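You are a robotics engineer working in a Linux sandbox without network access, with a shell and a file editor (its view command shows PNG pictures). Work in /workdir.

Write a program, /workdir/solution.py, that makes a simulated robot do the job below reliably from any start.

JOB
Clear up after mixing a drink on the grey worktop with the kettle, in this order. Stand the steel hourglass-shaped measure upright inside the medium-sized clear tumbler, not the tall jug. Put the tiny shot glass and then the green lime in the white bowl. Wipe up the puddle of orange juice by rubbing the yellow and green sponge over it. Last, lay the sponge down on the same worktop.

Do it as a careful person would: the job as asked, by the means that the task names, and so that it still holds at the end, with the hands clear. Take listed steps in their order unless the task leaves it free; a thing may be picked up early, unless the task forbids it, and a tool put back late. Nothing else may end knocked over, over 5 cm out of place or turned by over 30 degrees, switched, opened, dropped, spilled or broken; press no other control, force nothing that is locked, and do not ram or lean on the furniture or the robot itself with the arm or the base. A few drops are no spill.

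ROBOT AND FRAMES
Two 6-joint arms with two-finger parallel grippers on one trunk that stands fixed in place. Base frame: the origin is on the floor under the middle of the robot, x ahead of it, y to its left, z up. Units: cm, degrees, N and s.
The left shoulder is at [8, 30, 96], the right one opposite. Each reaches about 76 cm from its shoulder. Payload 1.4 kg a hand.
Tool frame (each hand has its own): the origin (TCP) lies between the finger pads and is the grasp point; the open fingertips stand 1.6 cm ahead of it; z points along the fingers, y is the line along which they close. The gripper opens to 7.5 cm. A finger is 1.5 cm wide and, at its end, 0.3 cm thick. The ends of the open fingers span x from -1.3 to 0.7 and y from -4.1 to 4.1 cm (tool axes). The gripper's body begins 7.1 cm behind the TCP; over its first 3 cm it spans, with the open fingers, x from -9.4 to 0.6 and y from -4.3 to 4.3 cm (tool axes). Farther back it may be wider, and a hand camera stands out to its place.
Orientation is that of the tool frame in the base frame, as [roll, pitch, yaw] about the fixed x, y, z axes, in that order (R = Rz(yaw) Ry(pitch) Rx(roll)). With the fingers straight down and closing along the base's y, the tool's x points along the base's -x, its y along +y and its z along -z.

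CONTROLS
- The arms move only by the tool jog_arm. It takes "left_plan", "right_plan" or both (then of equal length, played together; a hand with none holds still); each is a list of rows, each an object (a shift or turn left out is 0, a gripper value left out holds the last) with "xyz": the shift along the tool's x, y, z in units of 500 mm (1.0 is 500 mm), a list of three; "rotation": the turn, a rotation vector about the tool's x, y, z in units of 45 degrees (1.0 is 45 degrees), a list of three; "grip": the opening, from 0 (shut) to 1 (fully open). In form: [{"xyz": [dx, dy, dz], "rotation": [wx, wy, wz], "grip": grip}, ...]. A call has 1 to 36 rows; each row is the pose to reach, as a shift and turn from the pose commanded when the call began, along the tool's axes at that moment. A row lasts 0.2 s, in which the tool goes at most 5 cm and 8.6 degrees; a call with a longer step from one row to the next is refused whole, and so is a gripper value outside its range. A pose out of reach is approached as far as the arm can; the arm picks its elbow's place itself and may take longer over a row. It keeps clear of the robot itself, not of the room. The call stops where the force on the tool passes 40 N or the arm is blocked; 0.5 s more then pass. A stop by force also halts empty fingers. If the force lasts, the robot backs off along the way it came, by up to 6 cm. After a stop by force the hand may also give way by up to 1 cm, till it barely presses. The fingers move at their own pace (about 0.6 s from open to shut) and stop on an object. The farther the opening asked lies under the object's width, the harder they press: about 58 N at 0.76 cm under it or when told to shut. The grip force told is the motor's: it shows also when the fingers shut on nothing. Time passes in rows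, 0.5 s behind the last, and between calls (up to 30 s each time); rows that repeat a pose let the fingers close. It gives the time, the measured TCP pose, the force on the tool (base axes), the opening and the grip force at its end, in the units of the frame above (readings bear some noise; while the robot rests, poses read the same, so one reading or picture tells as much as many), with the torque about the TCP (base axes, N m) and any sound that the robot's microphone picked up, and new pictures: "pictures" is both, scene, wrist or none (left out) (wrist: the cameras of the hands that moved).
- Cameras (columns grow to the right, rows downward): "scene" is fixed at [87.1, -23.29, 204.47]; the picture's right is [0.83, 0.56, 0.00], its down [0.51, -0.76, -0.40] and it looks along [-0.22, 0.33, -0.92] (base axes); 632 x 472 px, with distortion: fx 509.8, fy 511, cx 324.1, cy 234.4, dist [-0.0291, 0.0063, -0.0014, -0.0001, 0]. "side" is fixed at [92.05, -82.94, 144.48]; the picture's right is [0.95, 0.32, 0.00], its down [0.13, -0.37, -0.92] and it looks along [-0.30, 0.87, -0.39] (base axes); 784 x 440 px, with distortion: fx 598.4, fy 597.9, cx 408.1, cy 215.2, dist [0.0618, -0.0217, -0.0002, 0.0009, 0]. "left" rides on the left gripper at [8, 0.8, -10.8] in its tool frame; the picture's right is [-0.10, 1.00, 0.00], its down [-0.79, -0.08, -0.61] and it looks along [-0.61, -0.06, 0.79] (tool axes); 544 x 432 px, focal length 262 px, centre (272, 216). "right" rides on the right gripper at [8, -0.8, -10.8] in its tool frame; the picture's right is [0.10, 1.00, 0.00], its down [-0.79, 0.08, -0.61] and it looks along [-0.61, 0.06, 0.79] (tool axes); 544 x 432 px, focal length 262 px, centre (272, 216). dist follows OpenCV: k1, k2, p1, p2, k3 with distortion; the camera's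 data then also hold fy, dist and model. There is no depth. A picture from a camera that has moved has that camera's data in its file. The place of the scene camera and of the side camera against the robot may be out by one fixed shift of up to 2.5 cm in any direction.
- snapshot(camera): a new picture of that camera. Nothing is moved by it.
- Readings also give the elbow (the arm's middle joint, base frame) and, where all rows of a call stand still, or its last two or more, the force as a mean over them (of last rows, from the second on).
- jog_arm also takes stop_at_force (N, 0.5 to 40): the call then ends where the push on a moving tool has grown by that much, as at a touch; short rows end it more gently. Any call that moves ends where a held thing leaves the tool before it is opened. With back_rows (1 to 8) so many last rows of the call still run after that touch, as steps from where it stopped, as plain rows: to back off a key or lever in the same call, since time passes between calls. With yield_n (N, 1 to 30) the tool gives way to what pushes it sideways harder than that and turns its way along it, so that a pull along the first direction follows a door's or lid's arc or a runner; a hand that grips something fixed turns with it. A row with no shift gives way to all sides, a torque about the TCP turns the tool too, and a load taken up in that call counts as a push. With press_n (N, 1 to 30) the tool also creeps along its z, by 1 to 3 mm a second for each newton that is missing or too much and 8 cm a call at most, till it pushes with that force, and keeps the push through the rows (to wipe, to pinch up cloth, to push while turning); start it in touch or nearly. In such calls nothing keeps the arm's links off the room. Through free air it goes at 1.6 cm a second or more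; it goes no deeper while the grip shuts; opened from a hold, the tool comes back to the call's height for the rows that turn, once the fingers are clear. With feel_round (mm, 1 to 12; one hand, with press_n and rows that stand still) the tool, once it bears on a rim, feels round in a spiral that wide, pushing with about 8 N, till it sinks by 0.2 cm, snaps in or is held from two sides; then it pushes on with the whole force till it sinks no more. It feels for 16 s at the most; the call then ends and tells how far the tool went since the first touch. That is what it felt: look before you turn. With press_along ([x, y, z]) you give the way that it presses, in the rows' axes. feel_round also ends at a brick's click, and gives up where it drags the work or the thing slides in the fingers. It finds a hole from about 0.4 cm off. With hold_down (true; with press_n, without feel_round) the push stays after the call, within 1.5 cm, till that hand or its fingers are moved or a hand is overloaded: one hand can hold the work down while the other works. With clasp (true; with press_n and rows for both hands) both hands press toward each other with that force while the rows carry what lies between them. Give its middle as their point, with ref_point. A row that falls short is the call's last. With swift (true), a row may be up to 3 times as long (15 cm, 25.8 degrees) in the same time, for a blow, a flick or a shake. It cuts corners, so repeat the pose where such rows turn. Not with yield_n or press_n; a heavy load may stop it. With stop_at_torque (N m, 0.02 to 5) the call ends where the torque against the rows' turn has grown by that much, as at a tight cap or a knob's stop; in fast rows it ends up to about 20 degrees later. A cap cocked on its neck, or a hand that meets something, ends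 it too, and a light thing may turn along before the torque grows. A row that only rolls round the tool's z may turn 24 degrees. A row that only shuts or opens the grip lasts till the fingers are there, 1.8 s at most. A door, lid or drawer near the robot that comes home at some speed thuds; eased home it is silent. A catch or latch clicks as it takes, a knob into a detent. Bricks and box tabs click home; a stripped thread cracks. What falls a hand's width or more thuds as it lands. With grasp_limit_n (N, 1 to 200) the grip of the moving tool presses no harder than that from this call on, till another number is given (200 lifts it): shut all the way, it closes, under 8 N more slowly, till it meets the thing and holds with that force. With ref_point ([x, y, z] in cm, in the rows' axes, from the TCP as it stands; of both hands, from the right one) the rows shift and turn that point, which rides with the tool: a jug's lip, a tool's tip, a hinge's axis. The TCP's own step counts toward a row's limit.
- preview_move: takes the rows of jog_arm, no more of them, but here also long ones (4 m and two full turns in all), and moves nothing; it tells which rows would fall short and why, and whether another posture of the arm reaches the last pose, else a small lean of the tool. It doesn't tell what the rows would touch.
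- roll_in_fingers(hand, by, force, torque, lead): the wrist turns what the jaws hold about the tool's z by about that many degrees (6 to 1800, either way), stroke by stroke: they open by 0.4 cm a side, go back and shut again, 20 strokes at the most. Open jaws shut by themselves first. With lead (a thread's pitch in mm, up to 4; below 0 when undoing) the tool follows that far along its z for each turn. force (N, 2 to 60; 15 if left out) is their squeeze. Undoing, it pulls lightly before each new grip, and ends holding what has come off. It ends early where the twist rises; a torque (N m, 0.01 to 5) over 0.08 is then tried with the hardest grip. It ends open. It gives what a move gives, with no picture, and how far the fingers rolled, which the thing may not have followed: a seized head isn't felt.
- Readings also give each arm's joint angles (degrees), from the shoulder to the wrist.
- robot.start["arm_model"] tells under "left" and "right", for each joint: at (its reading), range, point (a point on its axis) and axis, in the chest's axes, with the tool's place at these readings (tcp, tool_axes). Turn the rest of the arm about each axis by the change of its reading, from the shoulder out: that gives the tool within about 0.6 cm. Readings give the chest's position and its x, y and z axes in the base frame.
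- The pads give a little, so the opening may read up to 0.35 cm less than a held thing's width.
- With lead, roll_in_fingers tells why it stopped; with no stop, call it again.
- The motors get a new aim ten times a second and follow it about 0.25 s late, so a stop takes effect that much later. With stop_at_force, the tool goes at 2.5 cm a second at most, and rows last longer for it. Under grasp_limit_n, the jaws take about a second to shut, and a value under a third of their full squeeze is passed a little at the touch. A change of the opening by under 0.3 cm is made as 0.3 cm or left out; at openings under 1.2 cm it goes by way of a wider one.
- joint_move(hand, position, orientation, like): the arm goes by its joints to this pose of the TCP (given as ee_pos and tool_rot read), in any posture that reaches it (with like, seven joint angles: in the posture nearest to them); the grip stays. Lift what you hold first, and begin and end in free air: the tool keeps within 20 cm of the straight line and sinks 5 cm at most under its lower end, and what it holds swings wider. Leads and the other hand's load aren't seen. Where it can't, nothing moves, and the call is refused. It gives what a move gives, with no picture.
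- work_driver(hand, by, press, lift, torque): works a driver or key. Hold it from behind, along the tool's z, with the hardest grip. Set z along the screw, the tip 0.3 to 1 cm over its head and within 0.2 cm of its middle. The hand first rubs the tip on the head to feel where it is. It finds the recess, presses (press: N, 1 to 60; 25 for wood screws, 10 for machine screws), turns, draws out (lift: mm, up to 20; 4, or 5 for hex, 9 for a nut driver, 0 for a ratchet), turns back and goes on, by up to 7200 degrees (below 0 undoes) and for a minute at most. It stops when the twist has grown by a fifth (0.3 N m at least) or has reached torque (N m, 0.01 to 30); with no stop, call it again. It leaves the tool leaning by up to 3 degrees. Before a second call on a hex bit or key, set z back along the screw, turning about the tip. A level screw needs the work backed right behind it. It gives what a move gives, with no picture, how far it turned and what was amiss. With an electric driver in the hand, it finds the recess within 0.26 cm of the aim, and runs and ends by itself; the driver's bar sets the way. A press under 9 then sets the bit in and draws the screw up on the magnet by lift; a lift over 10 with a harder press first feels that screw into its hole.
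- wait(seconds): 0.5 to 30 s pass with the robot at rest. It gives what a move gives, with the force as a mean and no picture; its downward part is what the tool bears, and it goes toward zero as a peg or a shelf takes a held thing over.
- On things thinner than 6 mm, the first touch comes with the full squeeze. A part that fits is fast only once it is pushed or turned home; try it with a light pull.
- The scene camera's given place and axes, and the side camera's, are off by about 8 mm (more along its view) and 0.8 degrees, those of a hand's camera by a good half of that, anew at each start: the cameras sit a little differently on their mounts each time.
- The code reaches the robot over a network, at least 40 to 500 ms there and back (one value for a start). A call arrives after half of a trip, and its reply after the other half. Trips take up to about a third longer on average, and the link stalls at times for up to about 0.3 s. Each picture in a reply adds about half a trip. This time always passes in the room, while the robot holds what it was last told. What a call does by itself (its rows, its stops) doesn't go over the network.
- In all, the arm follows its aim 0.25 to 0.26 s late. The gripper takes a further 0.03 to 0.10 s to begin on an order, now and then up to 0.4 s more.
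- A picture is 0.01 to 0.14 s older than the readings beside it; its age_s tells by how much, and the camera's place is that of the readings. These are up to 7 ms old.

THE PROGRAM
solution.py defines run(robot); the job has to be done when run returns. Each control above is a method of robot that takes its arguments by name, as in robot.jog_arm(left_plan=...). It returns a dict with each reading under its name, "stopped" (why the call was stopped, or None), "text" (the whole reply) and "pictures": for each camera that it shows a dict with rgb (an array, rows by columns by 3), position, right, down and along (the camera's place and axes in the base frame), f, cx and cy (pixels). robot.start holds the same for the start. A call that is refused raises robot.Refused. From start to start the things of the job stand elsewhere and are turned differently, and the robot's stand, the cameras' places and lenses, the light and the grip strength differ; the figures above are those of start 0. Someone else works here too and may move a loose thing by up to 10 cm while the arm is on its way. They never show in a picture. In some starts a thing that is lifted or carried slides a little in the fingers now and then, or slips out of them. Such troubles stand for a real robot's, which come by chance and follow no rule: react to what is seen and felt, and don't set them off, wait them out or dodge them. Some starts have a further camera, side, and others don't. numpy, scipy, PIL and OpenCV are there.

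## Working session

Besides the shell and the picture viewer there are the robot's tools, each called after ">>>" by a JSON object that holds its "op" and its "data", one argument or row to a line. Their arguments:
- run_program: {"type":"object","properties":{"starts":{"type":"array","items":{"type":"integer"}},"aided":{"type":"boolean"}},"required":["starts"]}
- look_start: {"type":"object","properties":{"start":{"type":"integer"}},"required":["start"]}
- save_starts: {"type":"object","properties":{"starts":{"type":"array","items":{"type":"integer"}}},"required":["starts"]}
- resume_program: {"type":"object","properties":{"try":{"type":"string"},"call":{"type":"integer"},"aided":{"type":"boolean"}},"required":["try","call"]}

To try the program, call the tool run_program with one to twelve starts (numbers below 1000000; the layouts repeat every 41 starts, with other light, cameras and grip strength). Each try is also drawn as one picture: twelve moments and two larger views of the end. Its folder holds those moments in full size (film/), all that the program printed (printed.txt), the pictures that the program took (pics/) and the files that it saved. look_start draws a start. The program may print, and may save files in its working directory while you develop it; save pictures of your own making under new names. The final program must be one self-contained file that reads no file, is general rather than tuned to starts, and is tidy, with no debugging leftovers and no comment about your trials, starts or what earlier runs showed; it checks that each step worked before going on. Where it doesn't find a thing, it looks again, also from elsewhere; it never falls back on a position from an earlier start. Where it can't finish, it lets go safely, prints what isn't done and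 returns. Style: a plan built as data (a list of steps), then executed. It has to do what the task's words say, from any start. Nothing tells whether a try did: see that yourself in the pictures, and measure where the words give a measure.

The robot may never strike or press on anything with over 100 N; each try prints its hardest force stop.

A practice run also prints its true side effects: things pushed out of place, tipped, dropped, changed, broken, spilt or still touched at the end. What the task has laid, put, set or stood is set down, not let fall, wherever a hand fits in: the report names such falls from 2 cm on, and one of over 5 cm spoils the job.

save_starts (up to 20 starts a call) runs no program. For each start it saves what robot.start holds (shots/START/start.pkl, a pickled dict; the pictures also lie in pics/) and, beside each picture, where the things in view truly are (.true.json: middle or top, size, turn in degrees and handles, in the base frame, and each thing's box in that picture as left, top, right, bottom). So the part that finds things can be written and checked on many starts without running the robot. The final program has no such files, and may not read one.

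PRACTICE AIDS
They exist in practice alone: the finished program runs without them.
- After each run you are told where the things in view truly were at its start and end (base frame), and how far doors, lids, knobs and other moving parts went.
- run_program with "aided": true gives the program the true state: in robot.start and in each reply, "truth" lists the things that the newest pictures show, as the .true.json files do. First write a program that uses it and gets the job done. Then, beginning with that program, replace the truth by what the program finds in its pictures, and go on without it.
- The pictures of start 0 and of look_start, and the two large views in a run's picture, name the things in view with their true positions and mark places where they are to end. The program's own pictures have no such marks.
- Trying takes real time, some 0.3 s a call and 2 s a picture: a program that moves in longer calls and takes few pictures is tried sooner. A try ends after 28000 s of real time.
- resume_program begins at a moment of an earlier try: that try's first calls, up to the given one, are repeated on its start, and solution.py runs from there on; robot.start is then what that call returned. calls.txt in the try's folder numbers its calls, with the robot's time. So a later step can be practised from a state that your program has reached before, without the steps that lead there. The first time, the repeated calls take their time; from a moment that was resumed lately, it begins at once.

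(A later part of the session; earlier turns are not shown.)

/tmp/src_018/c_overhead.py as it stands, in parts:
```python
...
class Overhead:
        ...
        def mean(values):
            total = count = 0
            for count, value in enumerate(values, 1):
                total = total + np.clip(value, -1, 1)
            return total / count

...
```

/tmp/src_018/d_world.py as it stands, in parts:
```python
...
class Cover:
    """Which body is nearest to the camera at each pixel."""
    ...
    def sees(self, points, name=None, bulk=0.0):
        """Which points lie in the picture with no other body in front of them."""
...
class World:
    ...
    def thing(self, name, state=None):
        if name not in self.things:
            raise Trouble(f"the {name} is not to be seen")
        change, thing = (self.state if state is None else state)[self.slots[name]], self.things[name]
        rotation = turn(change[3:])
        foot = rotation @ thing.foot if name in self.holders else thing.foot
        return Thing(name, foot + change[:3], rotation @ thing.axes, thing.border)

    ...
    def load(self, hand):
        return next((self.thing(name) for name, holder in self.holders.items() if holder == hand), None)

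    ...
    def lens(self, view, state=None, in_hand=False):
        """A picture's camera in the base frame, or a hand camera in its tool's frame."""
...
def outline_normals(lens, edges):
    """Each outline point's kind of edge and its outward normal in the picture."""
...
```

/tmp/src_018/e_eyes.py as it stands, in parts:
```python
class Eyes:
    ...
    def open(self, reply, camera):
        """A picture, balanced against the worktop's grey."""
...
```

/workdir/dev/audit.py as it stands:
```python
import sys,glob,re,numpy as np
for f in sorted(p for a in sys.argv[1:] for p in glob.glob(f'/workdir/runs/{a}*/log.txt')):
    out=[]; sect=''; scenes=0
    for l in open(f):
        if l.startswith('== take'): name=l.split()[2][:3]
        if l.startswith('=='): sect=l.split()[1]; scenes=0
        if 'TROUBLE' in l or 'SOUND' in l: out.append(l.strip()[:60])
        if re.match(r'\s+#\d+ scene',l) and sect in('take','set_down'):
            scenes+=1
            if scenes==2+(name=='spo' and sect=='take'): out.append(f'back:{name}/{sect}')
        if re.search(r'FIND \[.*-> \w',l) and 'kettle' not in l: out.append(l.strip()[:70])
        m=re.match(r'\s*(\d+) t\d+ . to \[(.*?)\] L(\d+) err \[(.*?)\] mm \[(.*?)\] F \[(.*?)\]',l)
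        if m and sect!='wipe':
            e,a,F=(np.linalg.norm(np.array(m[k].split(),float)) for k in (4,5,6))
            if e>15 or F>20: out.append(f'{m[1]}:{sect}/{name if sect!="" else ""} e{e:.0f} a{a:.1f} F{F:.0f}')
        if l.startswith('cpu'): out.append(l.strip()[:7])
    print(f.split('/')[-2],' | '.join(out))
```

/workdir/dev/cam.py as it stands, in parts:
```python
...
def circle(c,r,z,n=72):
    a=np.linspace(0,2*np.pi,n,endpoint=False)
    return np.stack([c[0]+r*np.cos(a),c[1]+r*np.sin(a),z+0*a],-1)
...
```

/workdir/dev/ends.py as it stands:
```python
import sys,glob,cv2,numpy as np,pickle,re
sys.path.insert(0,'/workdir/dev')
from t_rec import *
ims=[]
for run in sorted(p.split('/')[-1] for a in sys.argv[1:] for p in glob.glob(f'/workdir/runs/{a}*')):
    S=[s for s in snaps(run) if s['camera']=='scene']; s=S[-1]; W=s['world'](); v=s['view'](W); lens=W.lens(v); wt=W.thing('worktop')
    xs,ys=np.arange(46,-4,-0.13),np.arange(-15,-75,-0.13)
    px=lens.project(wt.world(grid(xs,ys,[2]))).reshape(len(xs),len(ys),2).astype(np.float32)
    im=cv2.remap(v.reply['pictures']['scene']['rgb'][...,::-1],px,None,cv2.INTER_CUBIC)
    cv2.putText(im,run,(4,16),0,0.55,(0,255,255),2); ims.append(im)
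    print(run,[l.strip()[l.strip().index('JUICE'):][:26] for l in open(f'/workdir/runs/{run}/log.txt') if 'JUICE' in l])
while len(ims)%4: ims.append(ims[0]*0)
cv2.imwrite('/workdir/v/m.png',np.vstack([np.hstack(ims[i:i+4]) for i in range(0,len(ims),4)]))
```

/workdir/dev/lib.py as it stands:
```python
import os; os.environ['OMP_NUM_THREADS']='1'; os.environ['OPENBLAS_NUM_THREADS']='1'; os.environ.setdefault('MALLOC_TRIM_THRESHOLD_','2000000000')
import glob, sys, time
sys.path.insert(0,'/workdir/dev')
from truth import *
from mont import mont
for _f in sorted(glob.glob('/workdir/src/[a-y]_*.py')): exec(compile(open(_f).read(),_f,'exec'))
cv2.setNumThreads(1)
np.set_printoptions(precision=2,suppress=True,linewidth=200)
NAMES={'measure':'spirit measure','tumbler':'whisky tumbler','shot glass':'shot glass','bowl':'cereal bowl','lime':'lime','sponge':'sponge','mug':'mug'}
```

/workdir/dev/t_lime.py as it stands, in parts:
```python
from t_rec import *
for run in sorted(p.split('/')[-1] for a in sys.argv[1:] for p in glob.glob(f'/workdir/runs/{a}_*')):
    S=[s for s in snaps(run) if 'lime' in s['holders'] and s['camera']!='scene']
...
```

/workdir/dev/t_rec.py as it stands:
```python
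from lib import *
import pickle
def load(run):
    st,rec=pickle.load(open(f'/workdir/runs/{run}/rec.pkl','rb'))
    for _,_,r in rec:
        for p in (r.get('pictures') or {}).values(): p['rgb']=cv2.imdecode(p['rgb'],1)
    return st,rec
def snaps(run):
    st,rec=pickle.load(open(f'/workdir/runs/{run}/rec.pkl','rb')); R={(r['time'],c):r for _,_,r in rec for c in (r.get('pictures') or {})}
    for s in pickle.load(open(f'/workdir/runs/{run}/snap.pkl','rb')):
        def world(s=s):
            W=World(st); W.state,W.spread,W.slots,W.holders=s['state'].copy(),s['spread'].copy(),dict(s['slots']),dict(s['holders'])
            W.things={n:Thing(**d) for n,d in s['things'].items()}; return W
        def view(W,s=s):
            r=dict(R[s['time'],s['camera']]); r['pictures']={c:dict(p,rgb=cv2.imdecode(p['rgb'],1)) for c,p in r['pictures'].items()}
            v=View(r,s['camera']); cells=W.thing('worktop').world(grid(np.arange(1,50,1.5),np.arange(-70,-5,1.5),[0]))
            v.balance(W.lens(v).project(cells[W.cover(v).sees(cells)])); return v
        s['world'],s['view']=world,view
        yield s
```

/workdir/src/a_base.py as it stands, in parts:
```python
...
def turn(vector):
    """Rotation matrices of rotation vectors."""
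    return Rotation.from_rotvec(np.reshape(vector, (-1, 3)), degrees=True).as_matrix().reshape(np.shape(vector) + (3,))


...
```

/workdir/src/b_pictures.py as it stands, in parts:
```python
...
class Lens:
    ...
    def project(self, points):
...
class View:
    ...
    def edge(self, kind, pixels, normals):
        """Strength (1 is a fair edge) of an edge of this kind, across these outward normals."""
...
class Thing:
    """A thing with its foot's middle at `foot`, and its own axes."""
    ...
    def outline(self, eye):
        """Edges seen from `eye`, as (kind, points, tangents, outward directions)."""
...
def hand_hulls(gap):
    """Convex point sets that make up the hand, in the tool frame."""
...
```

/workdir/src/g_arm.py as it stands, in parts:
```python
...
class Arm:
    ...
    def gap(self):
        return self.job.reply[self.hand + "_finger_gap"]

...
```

```bash
cd /workdir && python3 dev/audit.py 019_; python3 dev/ends.py 019_; awk '/== take shot/{f=1} f{print} /== take sponge/{if(f) exit}' runs/019_start37/log.txt | cut -c1-170
```

```text
019_start28 back:mea/set_down | cpu 60.
019_start29 77:set_down/lim e15 a1.5 F6 | cpu 81.
019_start31 back:mea/set_down | back:sho/take | !! TROUBLE the shot glass is not where it was | #23 scene FIND ['shot glass'] -> sho[54.7 26.8 91.0]  sho>[54.7 26.8 9 | cpu 49.
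019_start33 cpu 59.
019_start36 48:take/sho e17 a2.2 F8 | 62:set_down/sho e22 a2.5 F4 | cpu 70.
019_start37 51:take/sho e15 a2.3 F5 | 87:set_down/lim e23 a4.1 F10 | 89:set_down/lim e30 a4.4 F8 | cpu 56.
019_start38 90:set_down/lim e21 a4.0 F3 | cpu 62.
019_start39 cpu 54.
019_start73 cpu 51.
019_start76 cpu 51.
019_start87 48:take/sho e19 a2.7 F9 | cpu 146
019_start91 back:mea/set_down | 54:take/sho e17 a2.0 F12 | cpu 66.
019_start28 ['JUICE seen 1.00 wet 0']
019_start29 ['JUICE seen 0.95 wet 0']
019_start31 ['JUICE seen 0.98 wet 0']
019_start33 ['JUICE seen 1.00 wet 0']
019_start36 ['JUICE seen 0.96 wet 0']
019_start37 ['JUICE seen 1.00 wet 0']
019_start38 ['JUICE seen 1.00 wet 0']
019_start39 ['JUICE seen 0.98 wet 0']
019_start73 ['JUICE seen 0.98 wet 0']
019_start76 ['JUICE seen 0.97 wet 0']
019_start87 ['JUICE seen 0.99 wet 0']
019_start91 ['JUICE seen 1.00 wet 0']
== take shot glass 
 41 t124 r to [59.1 0.4 101.3] L52 err [-1.7 0.9 -3.3] mm [0.2 0.2 0.1] F [-5.4 -4.3 -2.7] gap 6.78 
  #16 scene lim76 spo75 bow72 wor80 mea87 tum85 sho23 
  #17 right bow88 wor60 mea11 tum25 sho62  J[0.7 3.3 0.1 -0.3 -0.2 0.1]
 44 t129 r to [60.4 1.1 98.6] L53 err [2.0 1.8 3.9] mm [0.2 -0.5 0.2] F [-2.7 -1.1 0.5] gap 6.78 
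 45 t130 r to [60.4 1.1 98.6] L53 err [1.6 1.4 -0.0] mm [0.0 -0.3 0.0] F [6.7 4.1 2.5] gap 6.78 
  #18 right wor53 mea25 tum30 sho62  J[0.7 3.4 0.2 -0.3 -0.1 0.1]
 47 t134 r to [61.2 1.5 95.5] L52 err [-1.0 -3.7 -0.6] mm [-0.4 0.3 -0.5] F [-0.6 0.9 1.9] gap 6.78 
 48 t135 r to [61.2 1.5 95.5] L52 err [-0.3 -2.0 -5.2] mm [-0.2 0.5 0.0] F [3.5 1.6 2.2] gap 6.78 
 49 t136 r to [61.2 1.5 95.5] L52 err [-0.8 -1.8 -4.8] mm [-0.2 0.5 0.0] F [-6.2 -3.7 -1.9] gap 6.78 
 50 grip 35 {'grip': 0.0} gaps 5.02 4.54 0.1 30.5 
 51 t141 r to [59.0 0.4 101.0] L50 err [-2.9 -1.6 -14.9] mm [-1.1 2.0 0.2] F [3.6 1.8 -2.1] gap 4.61 
  #19 right sho35 bow88  J[0.8 3.3 0.3 -0.3 -0.1 0.1] held [3.2 -0.0 3.4][-44.9 0.1 -35.6]
== set_down  
 53 t146 r to [62.0 -14.9 104.5] L49 err [-0.4 0.0 9.7] mm [0.3 -1.1 -0.1] F [-12.1 -3.6 -8.0] gap 4.61 
  #20 scene pud75 lim75 bow80 wor80 mea87 tum85 
  #21 right sho55 bow74 wor66 mea11 tum65  J[0.8 3.2 0.3 -0.3 -0.1 0.1] held [2.8 -0.0 5.1][-44.6 0.1 -36.0]
 56 t151 r to [60.4 -14.9 105.3] L46 err [-1.0 1.1 -4.9] mm [-0.2 0.8 0.2] F [5.6 1.7 1.1] gap 4.61 
  #22 right sho56 bow74 wor64 mea12 tum68  J[0.7 3.1 0.3 -0.2 -0.2 0.1] held [2.8 -0.0 5.2][-45.2 0.1 -35.3]
 58 t155 r to [60.3 -14.9 105.3] L48 err [0.5 1.3 0.8] mm [0.1 -0.2 0.1] F [4.8 2.1 1.4] gap 4.61 
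 59 t157 r to [60.3 -14.9 100.1] L48 err [0.3 1.0 -0.4] mm [0.0 -0.0 0.1] F [6.5 2.5 1.3] gap 4.61 
 60 t158 r to [60.3 -14.9 98.8] L49 err [3.1 1.6 4.7] mm [0.4 -1.0 -0.0] F [9.7 3.7 2.6] gap 4.61 
 61 t159 r to [60.3 -14.9 98.8] L49 err [3.0 1.0 4.2] mm [0.2 -1.1 -0.2] F [5.9 0.6 0.7] gap 4.61 
 62 t161 r to [60.3 -14.9 98.8] L49 err [2.8 0.7 4.1] mm [0.2 -1.1 -0.2] F [5.5 1.2 0.4] gap 4.61 
 63 t162 r to [60.3 -14.9 97.4] L50 err [5.5 0.9 12.7] mm [0.7 -2.4 -0.2] F [6.3 2.2 2.9] gap 4.61 
 64 grip  {'grip': 0.72} gaps 5.02 5.41 0.0 0.0 
 65 t166 r to [57.9 -15.0 104.1] L48 err [-3.3 -1.5 -2.2] mm [-0.2 0.9 0.4] F [0.6 -0.6 -1.9] gap 5.41 
== survey
 66 t170 r to [27.6 -30.3 111.3] L47 err [-3.4 -0.8 3.5] mm [0.1 -0.2 -0.2] F [1.3 2.3 3.3] gap 5.41 
  #23 scene pud74 wor80 lim76 spo76 bow72 mea88 tum86 sho4  sho>[63.0 -14.8 91.9]
  #24 scene FIND ['shot glass'] ->  
== take lime 
 68 t177 r to [47.0 5.5 99.6] L50 err [-0.8 1.7 -1.5] mm [0.0 -0.0 -0.4] F [-1.7 -1.8 -1.7] gap 6.91 
  #25 scene pud74 lim70 spo76 bow72 wor80 mea88 tum86 sho3 
  #26 right lim64 wor54 mea21 tum59  J[0.8 3.2 0.3 -0.2 -0.1 0.1]
 71 t182 r to [48.2 6.3 96.7] L50 err [-0.6 -1.3 -0.6] mm [-0.0 0.1 0.1] F [-0.7 -1.9 1.2] gap 6.91 
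  #27 right lim62 mea37 tum75  J[0.7 3.2 0.3 -0.2 -0.1 0.1]
 73 t185 r to [48.9 6.8 93.6] L50 err [-0.2 -0.7 1.2] mm [-0.2 -0.2 -0.1] F [-1.0 -0.1 1.3] gap 6.91 
 74 grip 25 {'grip': 0.0} gaps 5.02 4.22 0.1 20.4 
 75 t190 r to [47.1 5.4 99.5] L49 err [-0.4 -0.6 -7.8] mm [-0.8 1.1 0.4] F [1.7 1.9 -2.0] gap 4.19 
  #28 right lim56 wor50 mea39 tum48  J[0.8 3.2 0.2 -0.2 -0.1 0.1] held [1.9 0.0 1.6][-43.5 -0.3 -37.3]
== set_down  
 77 t196 r to [67.5 -15.0 103.1] L59 err [-0.8 -0.9 1.5] mm [-0.1 -0.1 -0.2] F [-6.5 -1.5 -3.3] gap 4.19 
  #29 scene pud75 spo76 bow81 wor80 mea87 tum85 
  #30 right lim53 bow82 wor75 mea48 tum61 sho9  J[0.8 3.3 0.3 -0.2 -0.0 0.0] held [1.8 0.0 1.7][-43.4 -0.3 -37.4]
 80 t202 r to [67.5 -15.0 103.1] L59 err [-0.8 0.8 1.2] mm [-0.1 -0.2 0.3] F [-6.9 -3.3 -3.4] gap 4.19 
  #31 right lim52 bow81 wor75 mea50 tum53 sho10  J[0.9 3.3 0.4 -0.2 0.0 0.0] held [1.8 0.0 1.7][-43.2 -0.3 -37.6]
 82 t205 r to [67.5 -15.0 103.1] L59 err [-0.6 0.2 -0.7] mm [-0.2 0.1 0.0] F [-8.2 -1.4 -4.0] gap 4.19 
 83 t207 r to [67.8 -14.9 98.4] L52 err [1.1 0.3 3.4] mm [0.3 -0.7 0.0] F [-11.1 -2.3 -2.6] gap 4.19 
 84 t208 r to [67.9 -14.9 97.2] L51 err [2.3 1.1 13.0] mm [0.8 -1.6 -0.1] F [-10.0 -1.8 -1.0] gap 4.19 
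 85 t209 r to [67.9 -14.9 97.2] L51 err [3.7 1.5 12.2] mm [0.7 -1.8 -0.2] F [2.7 0.3 4.7] gap 4.19 
 86 t210 r to [67.9 -14.9 97.2] L51 err [3.8 1.2 11.1] mm [0.7 -1.8 -0.1] F [-5.2 -0.7 2.3] gap 4.19 
 87 t212 r to [67.9 -14.9 96.0] L53 err [7.9 2.3 21.6] mm [1.1 -3.9 -0.1] F [6.1 1.3 7.7] gap 4.19 
 88 grip  {'grip': 0.74} gaps 5.02 5.6 0.1 0.0 
 89 t216 r to [65.4 -15.3 101.6] L46 err [-5.7 -1.1 -29.7] mm [-1.1 4.3 0.3] F [7.6 2.4 1.7] gap 5.6 
== survey
 90 t220 r to [27.5 -30.0 111.2] L48 err [-2.9 -1.7 -1.1] mm [-0.7 -0.2 0.2] F [0.7 0.2 0.5] gap 5.6 
  #32 scene pud74 wor80 lim76 spo76 bow61 mea87 tum86 sho-4  lim>[68.8 -15.1 93.5]
  #33 scene FIND ['shot glass'] ->  
== take sponge 
```

View /workdir/v/m.png

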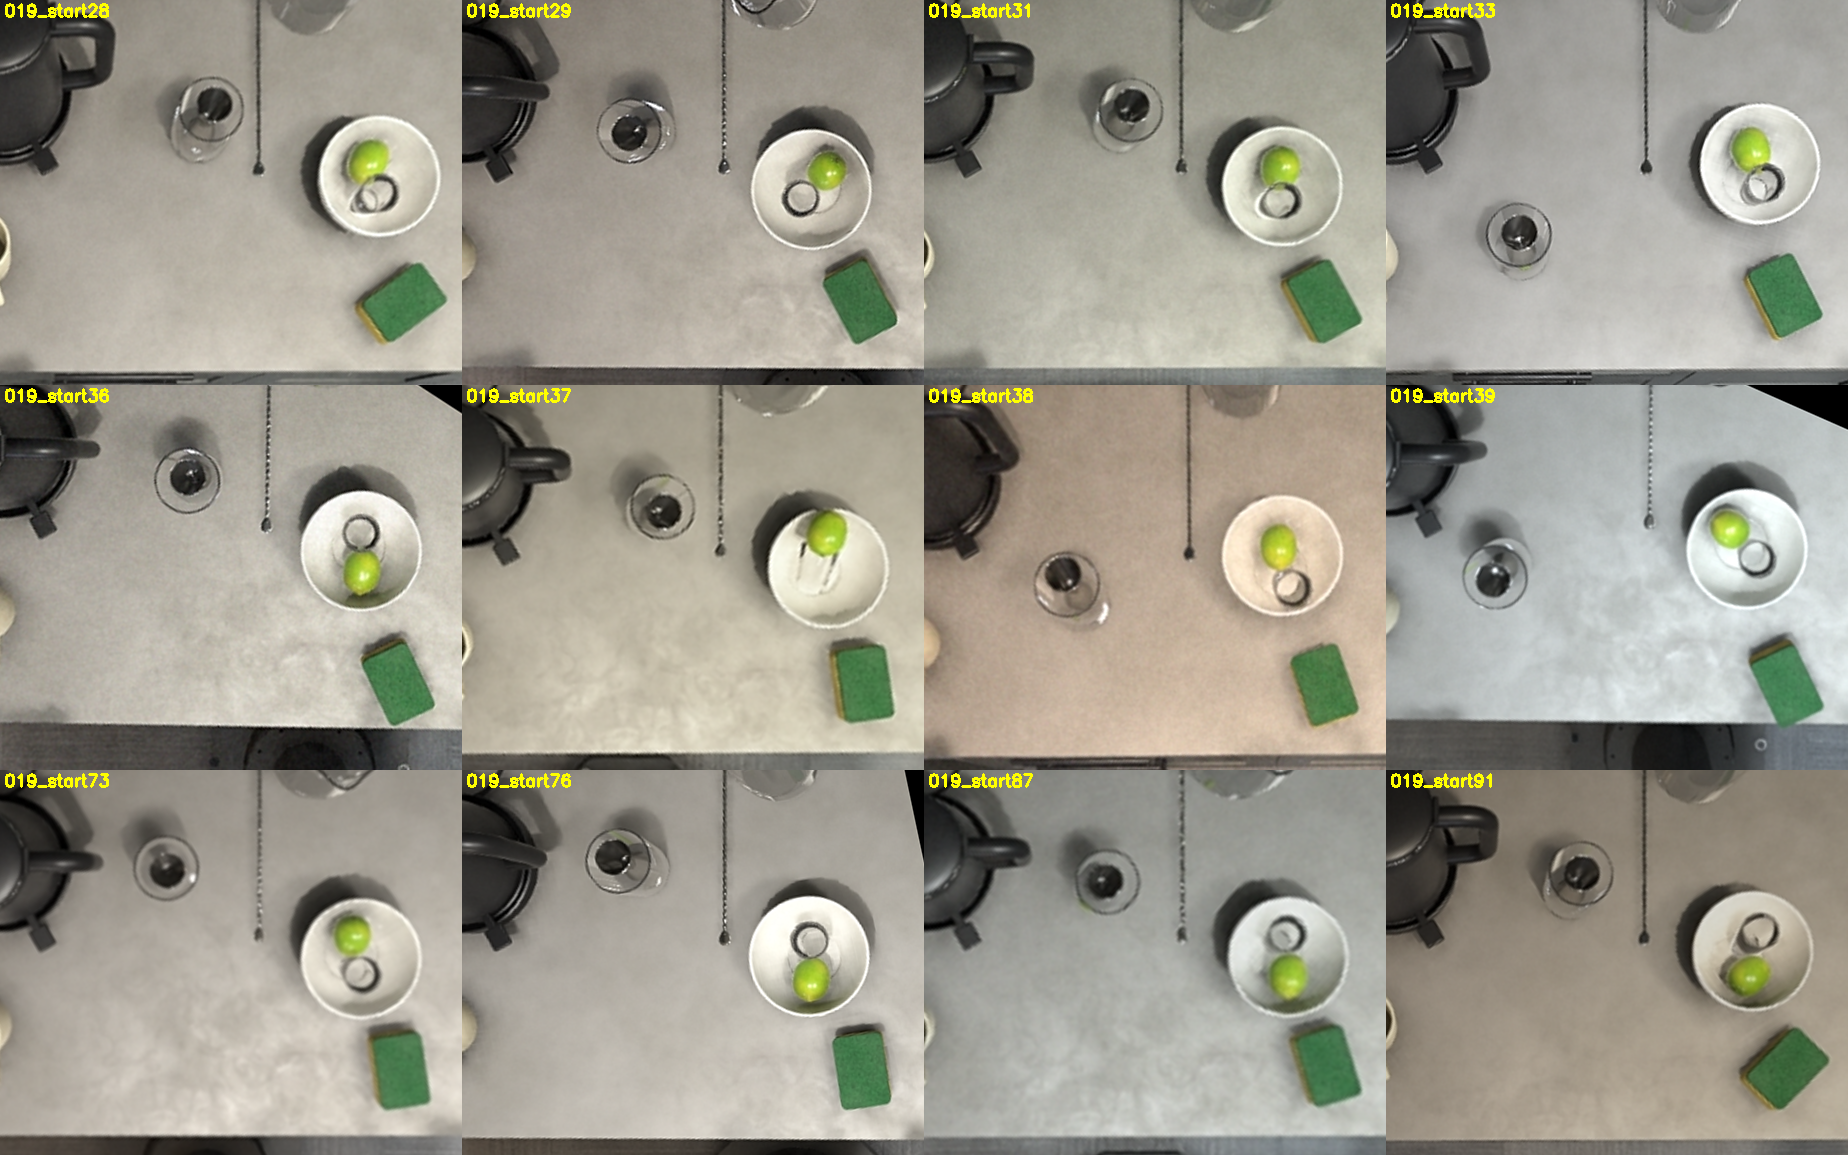

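```bash
cd /workdir && python3 - <<'E'
import cv2,numpy as np,glob,pickle
r='runs/019_start37/'
ims=[cv2.imread(glob.glob(r+f'ov/{n:03d}_*')[0]) for n in (18,19,21,22)]
st,rec=pickle.load(open(r+'rec.pkl','rb'))
raw=[cv2.imdecode(x[2]['pictures']['right']['rgb'],1)[...,::-1] for x in rec if 'right' in (x[2].get('pictures') or {}) and 125<x[2]['time']<156]
print(len(raw))
raw=raw[-4:]
c=lambda im:cv2.resize(np.ascontiguousarray(im[110:400,140:420]),None,fx=1.7,fy=1.7,interpolation=cv2.INTER_CUBIC)
cv2.imwrite('v/m.png',np.vstack([np.hstack([c(i) for i in ims]),np.hstack([c(i) for i in raw])]))
E
```

```text
5
```

View /workdir/v/m.png

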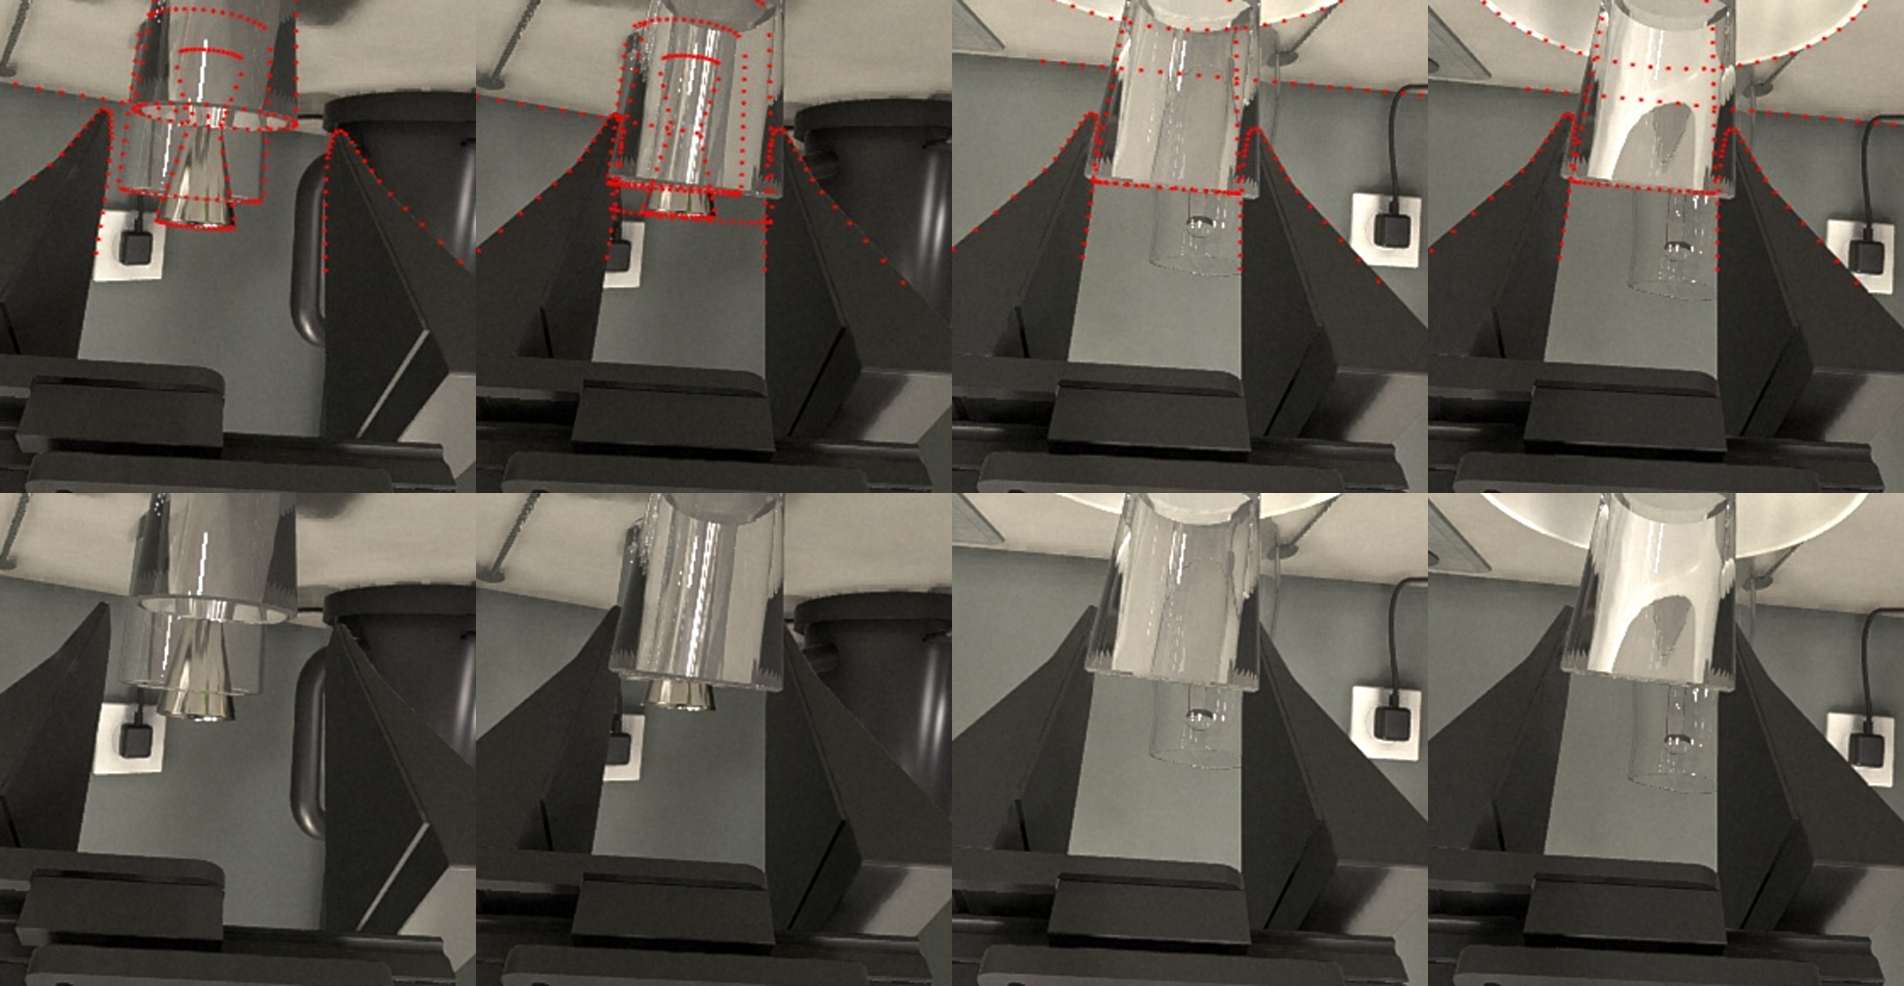

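```bash
cd /workdir && cat dev/t_rec.py; cat > dev/t_held.py <<'E'
from t_rec import *
# in-hand estimates: where the axis passes the TCP (perp), seat height (along), tilt
def desc(L):
    a=L.axes[:,2]; e=np.cross([0,1,0],a); 
    return -L.foot@a, L.foot@e, np.degrees(np.arctan2(a[0],-a[2]))
for run in sorted(p.split('/')[-1] for a in sys.argv[2:] for p in glob.glob(f'/workdir/runs/{a}_*')):
    S=snaps(run); out=[]; name=sys.argv[1].replace('_',' ')
    for s,t in zip(S,S[1:]):
        if name in s['holders'] and s['camera']==s['holders'][name]:
            W=s['world'](); 
            if not out: out.append('h%.1f p%.1f a%.0f'%desc(W.thing(name)))
            if name in t['holders']: out.append('(%d) h%.1f p%.1f a%.0f'%((s['scores'].get(name,0)*100,)+desc(t['world']().thing(name))))
            gap=s['reply'][s['camera']+'_finger_gap'] if 'reply' in s else 0
    print(run[:3],run[9:],' > '.join(out))
E
cd dev; export MALLOC_TRIM_THRESHOLD_=2000000000 MALLOC_MMAP_THRESHOLD_=2000000000; python3 t_held.py shot_glass 015 018 019; python3 t_held.py measure 015 018 019
```

```text
from lib import *
import pickle
def load(run):
    st,rec=pickle.load(open(f'/workdir/runs/{run}/rec.pkl','rb'))
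    for _,_,r in rec:
        for p in (r.get('pictures') or {}).values(): p['rgb']=cv2.imdecode(p['rgb'],1)
    return st,rec
def snaps(run):
    st,rec=pickle.load(open(f'/workdir/runs/{run}/rec.pkl','rb')); R={(r['time'],c):r for _,_,r in rec for c in (r.get('pictures') or {})}
    for s in pickle.load(open(f'/workdir/runs/{run}/snap.pkl','rb')):
        def world(s=s):
            W=World(st); W.state,W.spread,W.slots,W.holders=s['state'].copy(),s['spread'].copy(),dict(s['slots']),dict(s['holders'])
            W.things={n:Thing(**d) for n,d in s['things'].items()}; return W
        def view(W,s=s):
            r=dict(R[s['time'],s['camera']]); r['pictures']={c:dict(p,rgb=cv2.imdecode(p['rgb'],1)) for c,p in r['pictures'].items()}
            v=View(r,s['camera']); cells=W.thing('worktop').world(grid(np.arange(1,50,1.5),np.arange(-70,-5,1.5),[0]))
            v.balance(W.lens(v).project(cells[W.cover(v).sees(cells)])); return v
        s['world'],s['view']=world,view
        yield sTraceback (most recent call last):
  File "/workdir/dev/t_held.py", line 8, in <module>
    for s,t in zip(S,S[1:]):
                     ~^^^^
TypeError: 'generator' object is not subscriptable
Traceback (most recent call last):
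  File "/workdir/dev/t_held.py", line 8, in <module>
    for s,t in zip(S,S[1:]):
                     ~^^^^
TypeError: 'generator' object is not subscriptable
```

```bash
cd /workdir/dev; sed -i 's/S=snaps(run); out/S=list(snaps(run)); out/' t_held.py; export MALLOC_TRIM_THRESHOLD_=2000000000 MALLOC_MMAP_THRESHOLD_=2000000000; python3 t_held.py shot_glass 015 018 019; python3 t_held.py measure 015 018 019;  python3 t_held.py lime 018 019
```

```text
015 11 h4.6 p0.0 a-53 > (59) h4.4 p0.0 a-52 > (63) h4.4 p-0.1 a-52
015 13 h4.7 p-0.1 a-46 > (51) h4.4 p-0.2 a-45 > (64) h4.5 p-0.2 a-46
015 14 
015 17 
015 22 h4.6 p-0.1 a-53 > (61) h4.0 p-0.2 a-50 > (58) h4.1 p-0.2 a-52
015 23 
015 30 h4.2 p0.1 a-57 > (68) h4.0 p-0.1 a-56 > (57) h3.9 p-0.1 a-54
015 46 h5.8 p0.7 a-62 > (52) h5.8 p0.5 a-61 > (62) h5.7 p0.4 a-61
015 47 h4.5 p-0.1 a-45 > (61) h4.1 p-0.2 a-44 > (62) h4.1 p-0.2 a-44
015 48 h6.2 p0.5 a-45 > (36) h6.0 p1.1 a-44 > (58) h6.0 p0.6 a-43
015 50 
015 57 h6.0 p0.5 a-63 > (63) h6.0 p0.3 a-63 > (62) h5.9 p0.3 a-62
018 14 h4.6 p-0.1 a-45 > (67) h4.4 p0.3 a-46 > (64) h4.4 p0.2 a-45
018 15 h4.5 p0.1 a-45 > (64) h4.6 p-0.0 a-45 > (70) h4.6 p-0.1 a-45
018 17 h4.5 p-0.1 a-40 > (47) h4.3 p0.1 a-39 > (62) h4.3 p0.0 a-40
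018 18 h5.2 p0.2 a-58 > (48) h4.8 p-0.4 a-60 > (50) h4.7 p-0.2 a-61
018 19 h4.5 p-0.1 a-50 > (58) h3.8 p-0.3 a-48 > (70) h3.9 p-0.3 a-49
018 20 h4.7 p-0.1 a-53 > (50) h4.2 p-0.0 a-54 > (59) h4.2 p-0.0 a-54
018 23 h4.4 p-0.0 a-55 > (57) h4.0 p-0.3 a-56 > (64) h4.0 p-0.3 a-56
018 24 h4.4 p0.2 a-52 > (56) h4.3 p-0.3 a-51 > (62) h4.3 p-0.5 a-50
018 26 h4.5 p0.2 a-45 > (56) h4.3 p0.1 a-43 > (66) h4.3 p0.1 a-45
018 27 h4.7 p-0.1 a-45 > (52) h3.9 p-0.3 a-43 > (63) h3.9 p-0.3 a-43
018 30 h4.5 p0.1 a-50 > (54) h4.3 p-0.3 a-49 > (63) h4.4 p-0.2 a-49
018 50 h5.8 p0.7 a-65 > (51) h6.1 p0.3 a-65 > (41) h6.0 p0.2 a-64
019 28 h4.7 p-0.1 a-40 > (61) h4.7 p-0.2 a-39 > (52) h4.8 p-0.4 a-40
019 29 h4.7 p0.2 a-50 > (55) h4.2 p0.5 a-48 > (56) h4.1 p0.4 a-49
019 31 h4.6 p-0.0 a-45 > (65) h4.5 p0.1 a-43 > (53) h4.5 p0.1 a-43
019 33 h4.5 p0.0 a-50 > (60) h4.1 p0.0 a-49 > (59) h4.0 p-0.1 a-49
019 36 h4.4 p-0.1 a-55 > (52) h4.2 p-0.4 a-53 > (59) h4.2 p-0.4 a-53
019 37 h4.0 p0.1 a-52 > (34) h4.6 p0.7 a-52 > (55) h5.4 p2.2 a-51
019 38 h5.4 p0.1 a-55 > (56) h5.1 p0.0 a-56 > (55) h5.1 p-0.0 a-56
019 39 h4.4 p0.1 a-50 > (61) h4.1 p-0.1 a-51 > (46) h4.2 p0.0 a-52
019 73 h4.5 p0.0 a-45 > (56) h4.4 p-0.2 a-43 > (57) h4.5 p-0.2 a-44
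019 76 h3.5 p0.0 a-44 > (56) h3.4 p0.4 a-41 > (60) h3.5 p0.3 a-42
019 87 h5.9 p0.8 a-65 > (53) h6.2 p0.6 a-67 > (49) h6.2 p0.5 a-66
019 91 h6.1 p0.8 a-65 > (51) h5.9 p0.3 a-63 > (58) h5.8 p0.4 a-63
015 11 h7.8 p0.0 a-50 > (61) h7.6 p-0.2 a-49 > (64) h7.6 p-0.1 a-50
015 13 h7.7 p0.1 a-65 > (66) h7.5 p0.1 a-63 > (64) h7.5 p0.1 a-63 > (54) h7.5 p0.1 a-64
015 14 h7.8 p-0.0 a-45 > (51) h7.4 p0.0 a-49 > (58) h7.4 p0.1 a-49
015 17 h7.8 p0.0 a-63 > (63) h7.7 p0.0 a-62 > (61) h7.7 p0.0 a-63 > (61) h7.7 p0.1 a-63 > (69) h7.8 p0.0 a-62 > (68) h7.7 p0.0 a-63 > (61) h7.7 p0.0 a-62 > (67) h7.7 p-0.1 a-62 > (63) h7.7 p-0.0 a-62 > (64) h7.7 p0.0 a-62 > (66) h7.7 p-0.1 a-61
015 22 h7.8 p0.1 a-40 > (68) h7.6 p-0.3 a-37 > (56) h7.6 p-0.2 a-38
015 23 h8.0 p0.0 a-53 > (63) h7.8 p-0.2 a-51 > (58) h7.8 p-0.0 a-52 > (62) h7.9 p-0.0 a-52 > (63) h7.8 p-0.0 a-52 > (12) h7.8 p-0.0 a-52 > (24) h7.8 p-0.0 a-52 > (12) h7.8 p-0.0 a-52 > (7) h7.8 p-0.0 a-52 > (25) h7.8 p-0.0 a-52
015 30 h7.7 p0.0 a-67 > (65) h7.7 p-0.1 a-65 > (61) h7.6 p-0.0 a-65 > (63) h7.6 p-0.0 a-65
015 46 h8.8 p0.7 a-73 > (56) h8.6 p0.7 a-70 > (70) h8.8 p0.5 a-70 > (71) h8.8 p0.5 a-70 > (65) h8.8 p0.4 a-71 > (64) h8.5 p-0.3 a-75 > (71) h8.6 p-0.3 a-75 > (72) h8.6 p-0.3 a-76
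015 47 h7.9 p-0.1 a-45 > (65) h7.8 p-0.4 a-42 > (63) h7.8 p-0.3 a-42
015 48 h8.0 p-0.1 a-35 > (48) h7.9 p-0.2 a-33 > (56) h7.9 p-0.1 a-35
015 50 h8.4 p0.1 a-73 > (62) h8.4 p-0.0 a-73 > (68) h8.6 p-0.2 a-73 > (66) h8.6 p-0.3 a-74 > (34) h8.8 p-0.3 a-72 > (40) h8.8 p-0.2 a-72 > (43) h8.8 p-0.2 a-72 > (42) h8.7 p-0.1 a-72 > (41) h8.7 p0.2 a-74
015 57 h8.4 p0.0 a-80 > (58) h8.2 p0.1 a-77 > (68) h8.3 p0.2 a-79 > (68) h8.3 p0.1 a-79
018 14 h7.7 p-0.0 a-45 > (61) h7.6 p-0.1 a-44 > (62) h7.6 p0.1 a-45
018 15 h7.8 p0.1 a-50 > (56) h7.8 p-0.1 a-47 > (66) h7.7 p-0.1 a-48
018 17 h7.7 p0.0 a-62 > (51) h7.7 p0.0 a-61 > (65) h7.7 p0.1 a-60
018 18 h7.7 p0.0 a-60 > (67) h7.6 p-0.1 a-58 > (62) h7.6 p-0.1 a-57 > (62) h7.6 p-0.2 a-56
018 19 h7.7 p0.0 a-60 > (72) h7.6 p0.1 a-59 > (63) h7.6 p0.1 a-59
018 20 h7.8 p0.0 a-45 > (55) h8.1 p0.3 a-45 > (61) h7.9 p0.3 a-47
018 23 h7.7 p-0.0 a-52 > (64) h7.6 p-0.2 a-51 > (54) h7.6 p-0.2 a-51
018 24 h7.8 p-0.0 a-63 > (58) h7.7 p-0.2 a-61 > (62) h7.7 p-0.2 a-60
018 26 h7.9 p-0.1 a-60 > (68) h8.0 p-0.2 a-57 > (34) h7.9 p-0.2 a-58
018 27 h7.7 p0.1 a-55 > (58) h7.7 p-0.1 a-51 > (58) h7.6 p-0.1 a-51 > (54) h7.6 p-0.1 a-51
018 30 h7.7 p0.1 a-68 > (67) h7.7 p-0.0 a-67 > (64) h7.6 p0.0 a-67
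018 50 h8.7 p0.0 a-73 > (63) h8.7 p-0.4 a-72 > (69) h8.8 p-0.3 a-73 > (61) h8.8 p-0.5 a-74
019 28 h7.7 p0.0 a-62 > (67) h7.7 p-0.0 a-60 > (65) h7.7 p0.0 a-61 > (58) h7.7 p0.0 a-60
019 29 h7.9 p0.1 a-60 > (62) h7.9 p0.2 a-61 > (63) h7.8 p0.1 a-60
019 31 h7.9 p0.0 a-55 > (63) h7.9 p0.0 a-53 > (67) h7.8 p0.1 a-54 > (66) h7.8 p0.1 a-54
019 33 h7.6 p0.0 a-30 > (64) h7.8 p0.1 a-30 > (55) h7.8 p0.1 a-30
019 36 h7.8 p0.1 a-55 > (70) h7.8 p-0.0 a-55 > (66) h7.7 p-0.1 a-53
019 37 h8.3 p0.1 a-65 > (66) h8.4 p0.1 a-64 > (68) h8.5 p-0.1 a-64
019 38 h7.7 p-0.0 a-40 > (59) h7.5 p-0.2 a-40 > (26) h7.5 p-0.2 a-40
019 39 h7.8 p-0.1 a-40 > (61) h7.5 p-0.3 a-38 > (58) h7.5 p-0.4 a-37
019 73 h7.8 p-0.0 a-62 > (62) h7.8 p-0.1 a-62 > (65) h7.8 p-0.1 a-62
019 76 h7.7 p-0.0 a-65 > (66) h7.6 p-0.1 a-64 > (62) h7.6 p-0.0 a-64
019 87 h8.5 p0.0 a-73 > (66) h8.4 p-0.1 a-71 > (62) h8.3 p0.1 a-73
019 91 h8.6 p0.0 a-73 > (64) h8.4 p0.3 a-71 > (66) h8.4 p0.4 a-71 > (60) h8.4 p0.5 a-71
018 14 h2.8 p0.3 a-40 > (53) h2.7 p0.5 a-42 > (52) h2.7 p0.6 a-42
018 15 h2.8 p0.1 a-45 > (40) h2.8 p0.1 a-45 > (48) h2.7 p0.2 a-45
018 17 h2.7 p0.2 a-40 > (51) h2.3 p0.1 a-39 > (50) h2.3 p0.2 a-38
018 18 h3.3 p0.5 a-46 > (39) h3.3 p0.5 a-46 > (49) h3.5 p1.2 a-42
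018 19 h2.8 p0.0 a-35 > (58) h2.9 p0.1 a-36 > (51) h3.0 p0.2 a-36
018 20 h2.7 p0.1 a-40 > (62) h2.6 p1.7 a-57 > (51) h2.4 p1.5 a-58
018 23 h3.2 p0.5 a-36 > (39) h3.2 p0.5 a-36 > (56) h3.2 p0.8 a-32
018 24 h2.7 p0.2 a-35 > (42) h2.7 p0.2 a-35 > (46) h2.7 p0.5 a-37
018 26 h2.6 p0.2 a-45 > (51) h2.6 p0.4 a-45 > (55) h2.6 p0.6 a-47
018 27 h2.9 p0.0 a-45 > (51) h2.6 p0.0 a-45 > (49) h2.6 p0.2 a-45
018 30 h2.5 p0.1 a-26 > (48) h3.2 p0.7 a-28 > (39) h3.2 p0.7 a-28
018 50 h2.6 p0.3 a-45 > (55) h2.5 p0.4 a-45 > (47) h2.5 p0.5 a-44
019 28 h2.5 p0.1 a-45 > (58) h2.2 p0.0 a-44 > (50) h2.3 p0.2 a-44
019 29 h2.7 p0.0 a-45 > (64) h2.6 p0.4 a-45 > (58) h2.6 p0.4 a-45
019 31 h2.4 p0.3 a-39 > (40) h2.4 p0.3 a-39 > (55) h2.4 p0.4 a-39
019 33 h2.8 p0.2 a-50 > (46) h2.5 p0.4 a-50 > (48) h2.5 p0.5 a-50
019 36 h2.9 p0.1 a-35 > (56) h2.7 p-0.1 a-34 > (49) h2.8 p-0.0 a-34
019 37 h2.7 p0.2 a-50 > (55) h2.5 p0.0 a-49 > (52) h2.5 p0.1 a-49
019 38 h2.8 p0.1 a-40 > (58) h2.4 p0.3 a-40 > (50) h2.5 p0.4 a-40
019 39 h2.7 p-0.0 a-40 > (50) h2.3 p-0.3 a-38 > (53) h2.3 p-0.2 a-38
019 73 h2.7 p0.1 a-30 > (55) h2.8 p0.1 a-29 > (54) h2.8 p0.2 a-27
019 76 h2.7 p0.2 a-45 > (60) h2.6 p-0.2 a-44 > (54) h2.6 p-0.2 a-43
019 87 h2.5 p0.1 a-45 > (53) h2.4 p0.2 a-46 > (56) h2.4 p0.2 a-47 > (58) h3.3 p0.6 a-33 > (45) h3.3 p0.6 a-32
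019 91 h3.3 p0.6 a-45 > (59) h3.2 p0.7 a-45 > (53) h3.2 p0.7 a-44
```

```bash
cd /workdir/dev; cat > t_land.py <<'E'
from t_rec import *
run,name=sys.argv[1],sys.argv[2].replace('_',' '); ims=[]
for s in snaps(run):
    if name in s['holders'] and s['camera']==s['holders'][name]:
        W=s['world'](); v=s['view'](W); lens=W.lens(v,in_hand=True); L=W.thing(name); hand=s['camera']
        cov=Cover(v,lens,{hand:hand_hulls(v.reply[hand+'_finger_gap'])}); res=[]
        if not ims: L0=L
        for da in range(-12,13,4):
            A=turn(np.array([0,da,0.]))@L0.axes; a=A[:,2]; e=np.cross([0,1,0],a)
            for h in np.arange(3.4,6,0.1):
                for p in np.arange(-1.5,2.5,0.2):
                    for y in (-0.1,0,0.1):
                        T=Thing(name,-h*a+p*e+[0,L0.foot[1]+y,0],A); E=T.outline(lens.place); P=np.vstack([x[1] for x in E]); sh=cov.sees(P,bulk=4)
                        k,n=outline_normals(lens,E); px=lens.project(P); st=np.zeros(len(P))
                        for kk in set(k): st[k==kk]=v.edge(kk,px[k==kk],n[k==kk])
                        res.append(((st/(1+abs(st)))[sh].mean(),h,p,np.degrees(np.arctan2(a[0],-a[2])),y,px))
        res.sort(key=lambda r:-r[0]); print(s['n']); shown=[]
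        for r in res:
            if all(abs(r[1]-q[1])+abs(r[2]-q[2])>0.7 for q in shown): shown.append(r); print('  %.2f h%.1f p%.1f a%.0f y%.1f'%r[:5])
            if len(shown)>3: break
        im=np.ascontiguousarray(v.reply['pictures'][hand]['rgb'][...,::-1]); im=cv2.resize(im,None,fx=2,fy=2,interpolation=cv2.INTER_CUBIC)
        for q,c in zip(shown[:2],((0,0,255),(0,255,0))):
            for p in q[5]: cv2.circle(im,tuple(int(x) for x in p*2+0.5),1,c,-1)
        ims.append(im[0:600,300:860])
cv2.imwrite('../v/m.png',np.hstack(ims))
E
export MALLOC_TRIM_THRESHOLD_=2000000000 MALLOC_MMAP_THRESHOLD_=2000000000; time python3 t_land.py 019_start37 shot_glass
```

```text
19
  0.43 h4.6 p-1.5 a-40 y0.1
  0.42 h5.6 p0.5 a-56 y0.1
  0.39 h5.0 p-0.9 a-56 y-0.1
  0.39 h4.7 p1.5 a-60 y0.0
21
  0.61 h5.6 p0.7 a-60 y0.1
  0.58 h5.4 p-0.1 a-52 y0.1
  0.55 h5.4 p2.3 a-52 y-0.1
  0.42 h4.8 p-1.1 a-40 y0.1
22
  0.64 h5.6 p0.7 a-60 y0.1
  0.61 h5.4 p-0.1 a-52 y0.1
  0.55 h5.4 p2.3 a-52 y0.1
  0.44 h5.7 p1.3 a-64 y0.1
real	0m39.933s
user	0m39.788s
sys	0m0.136s
```

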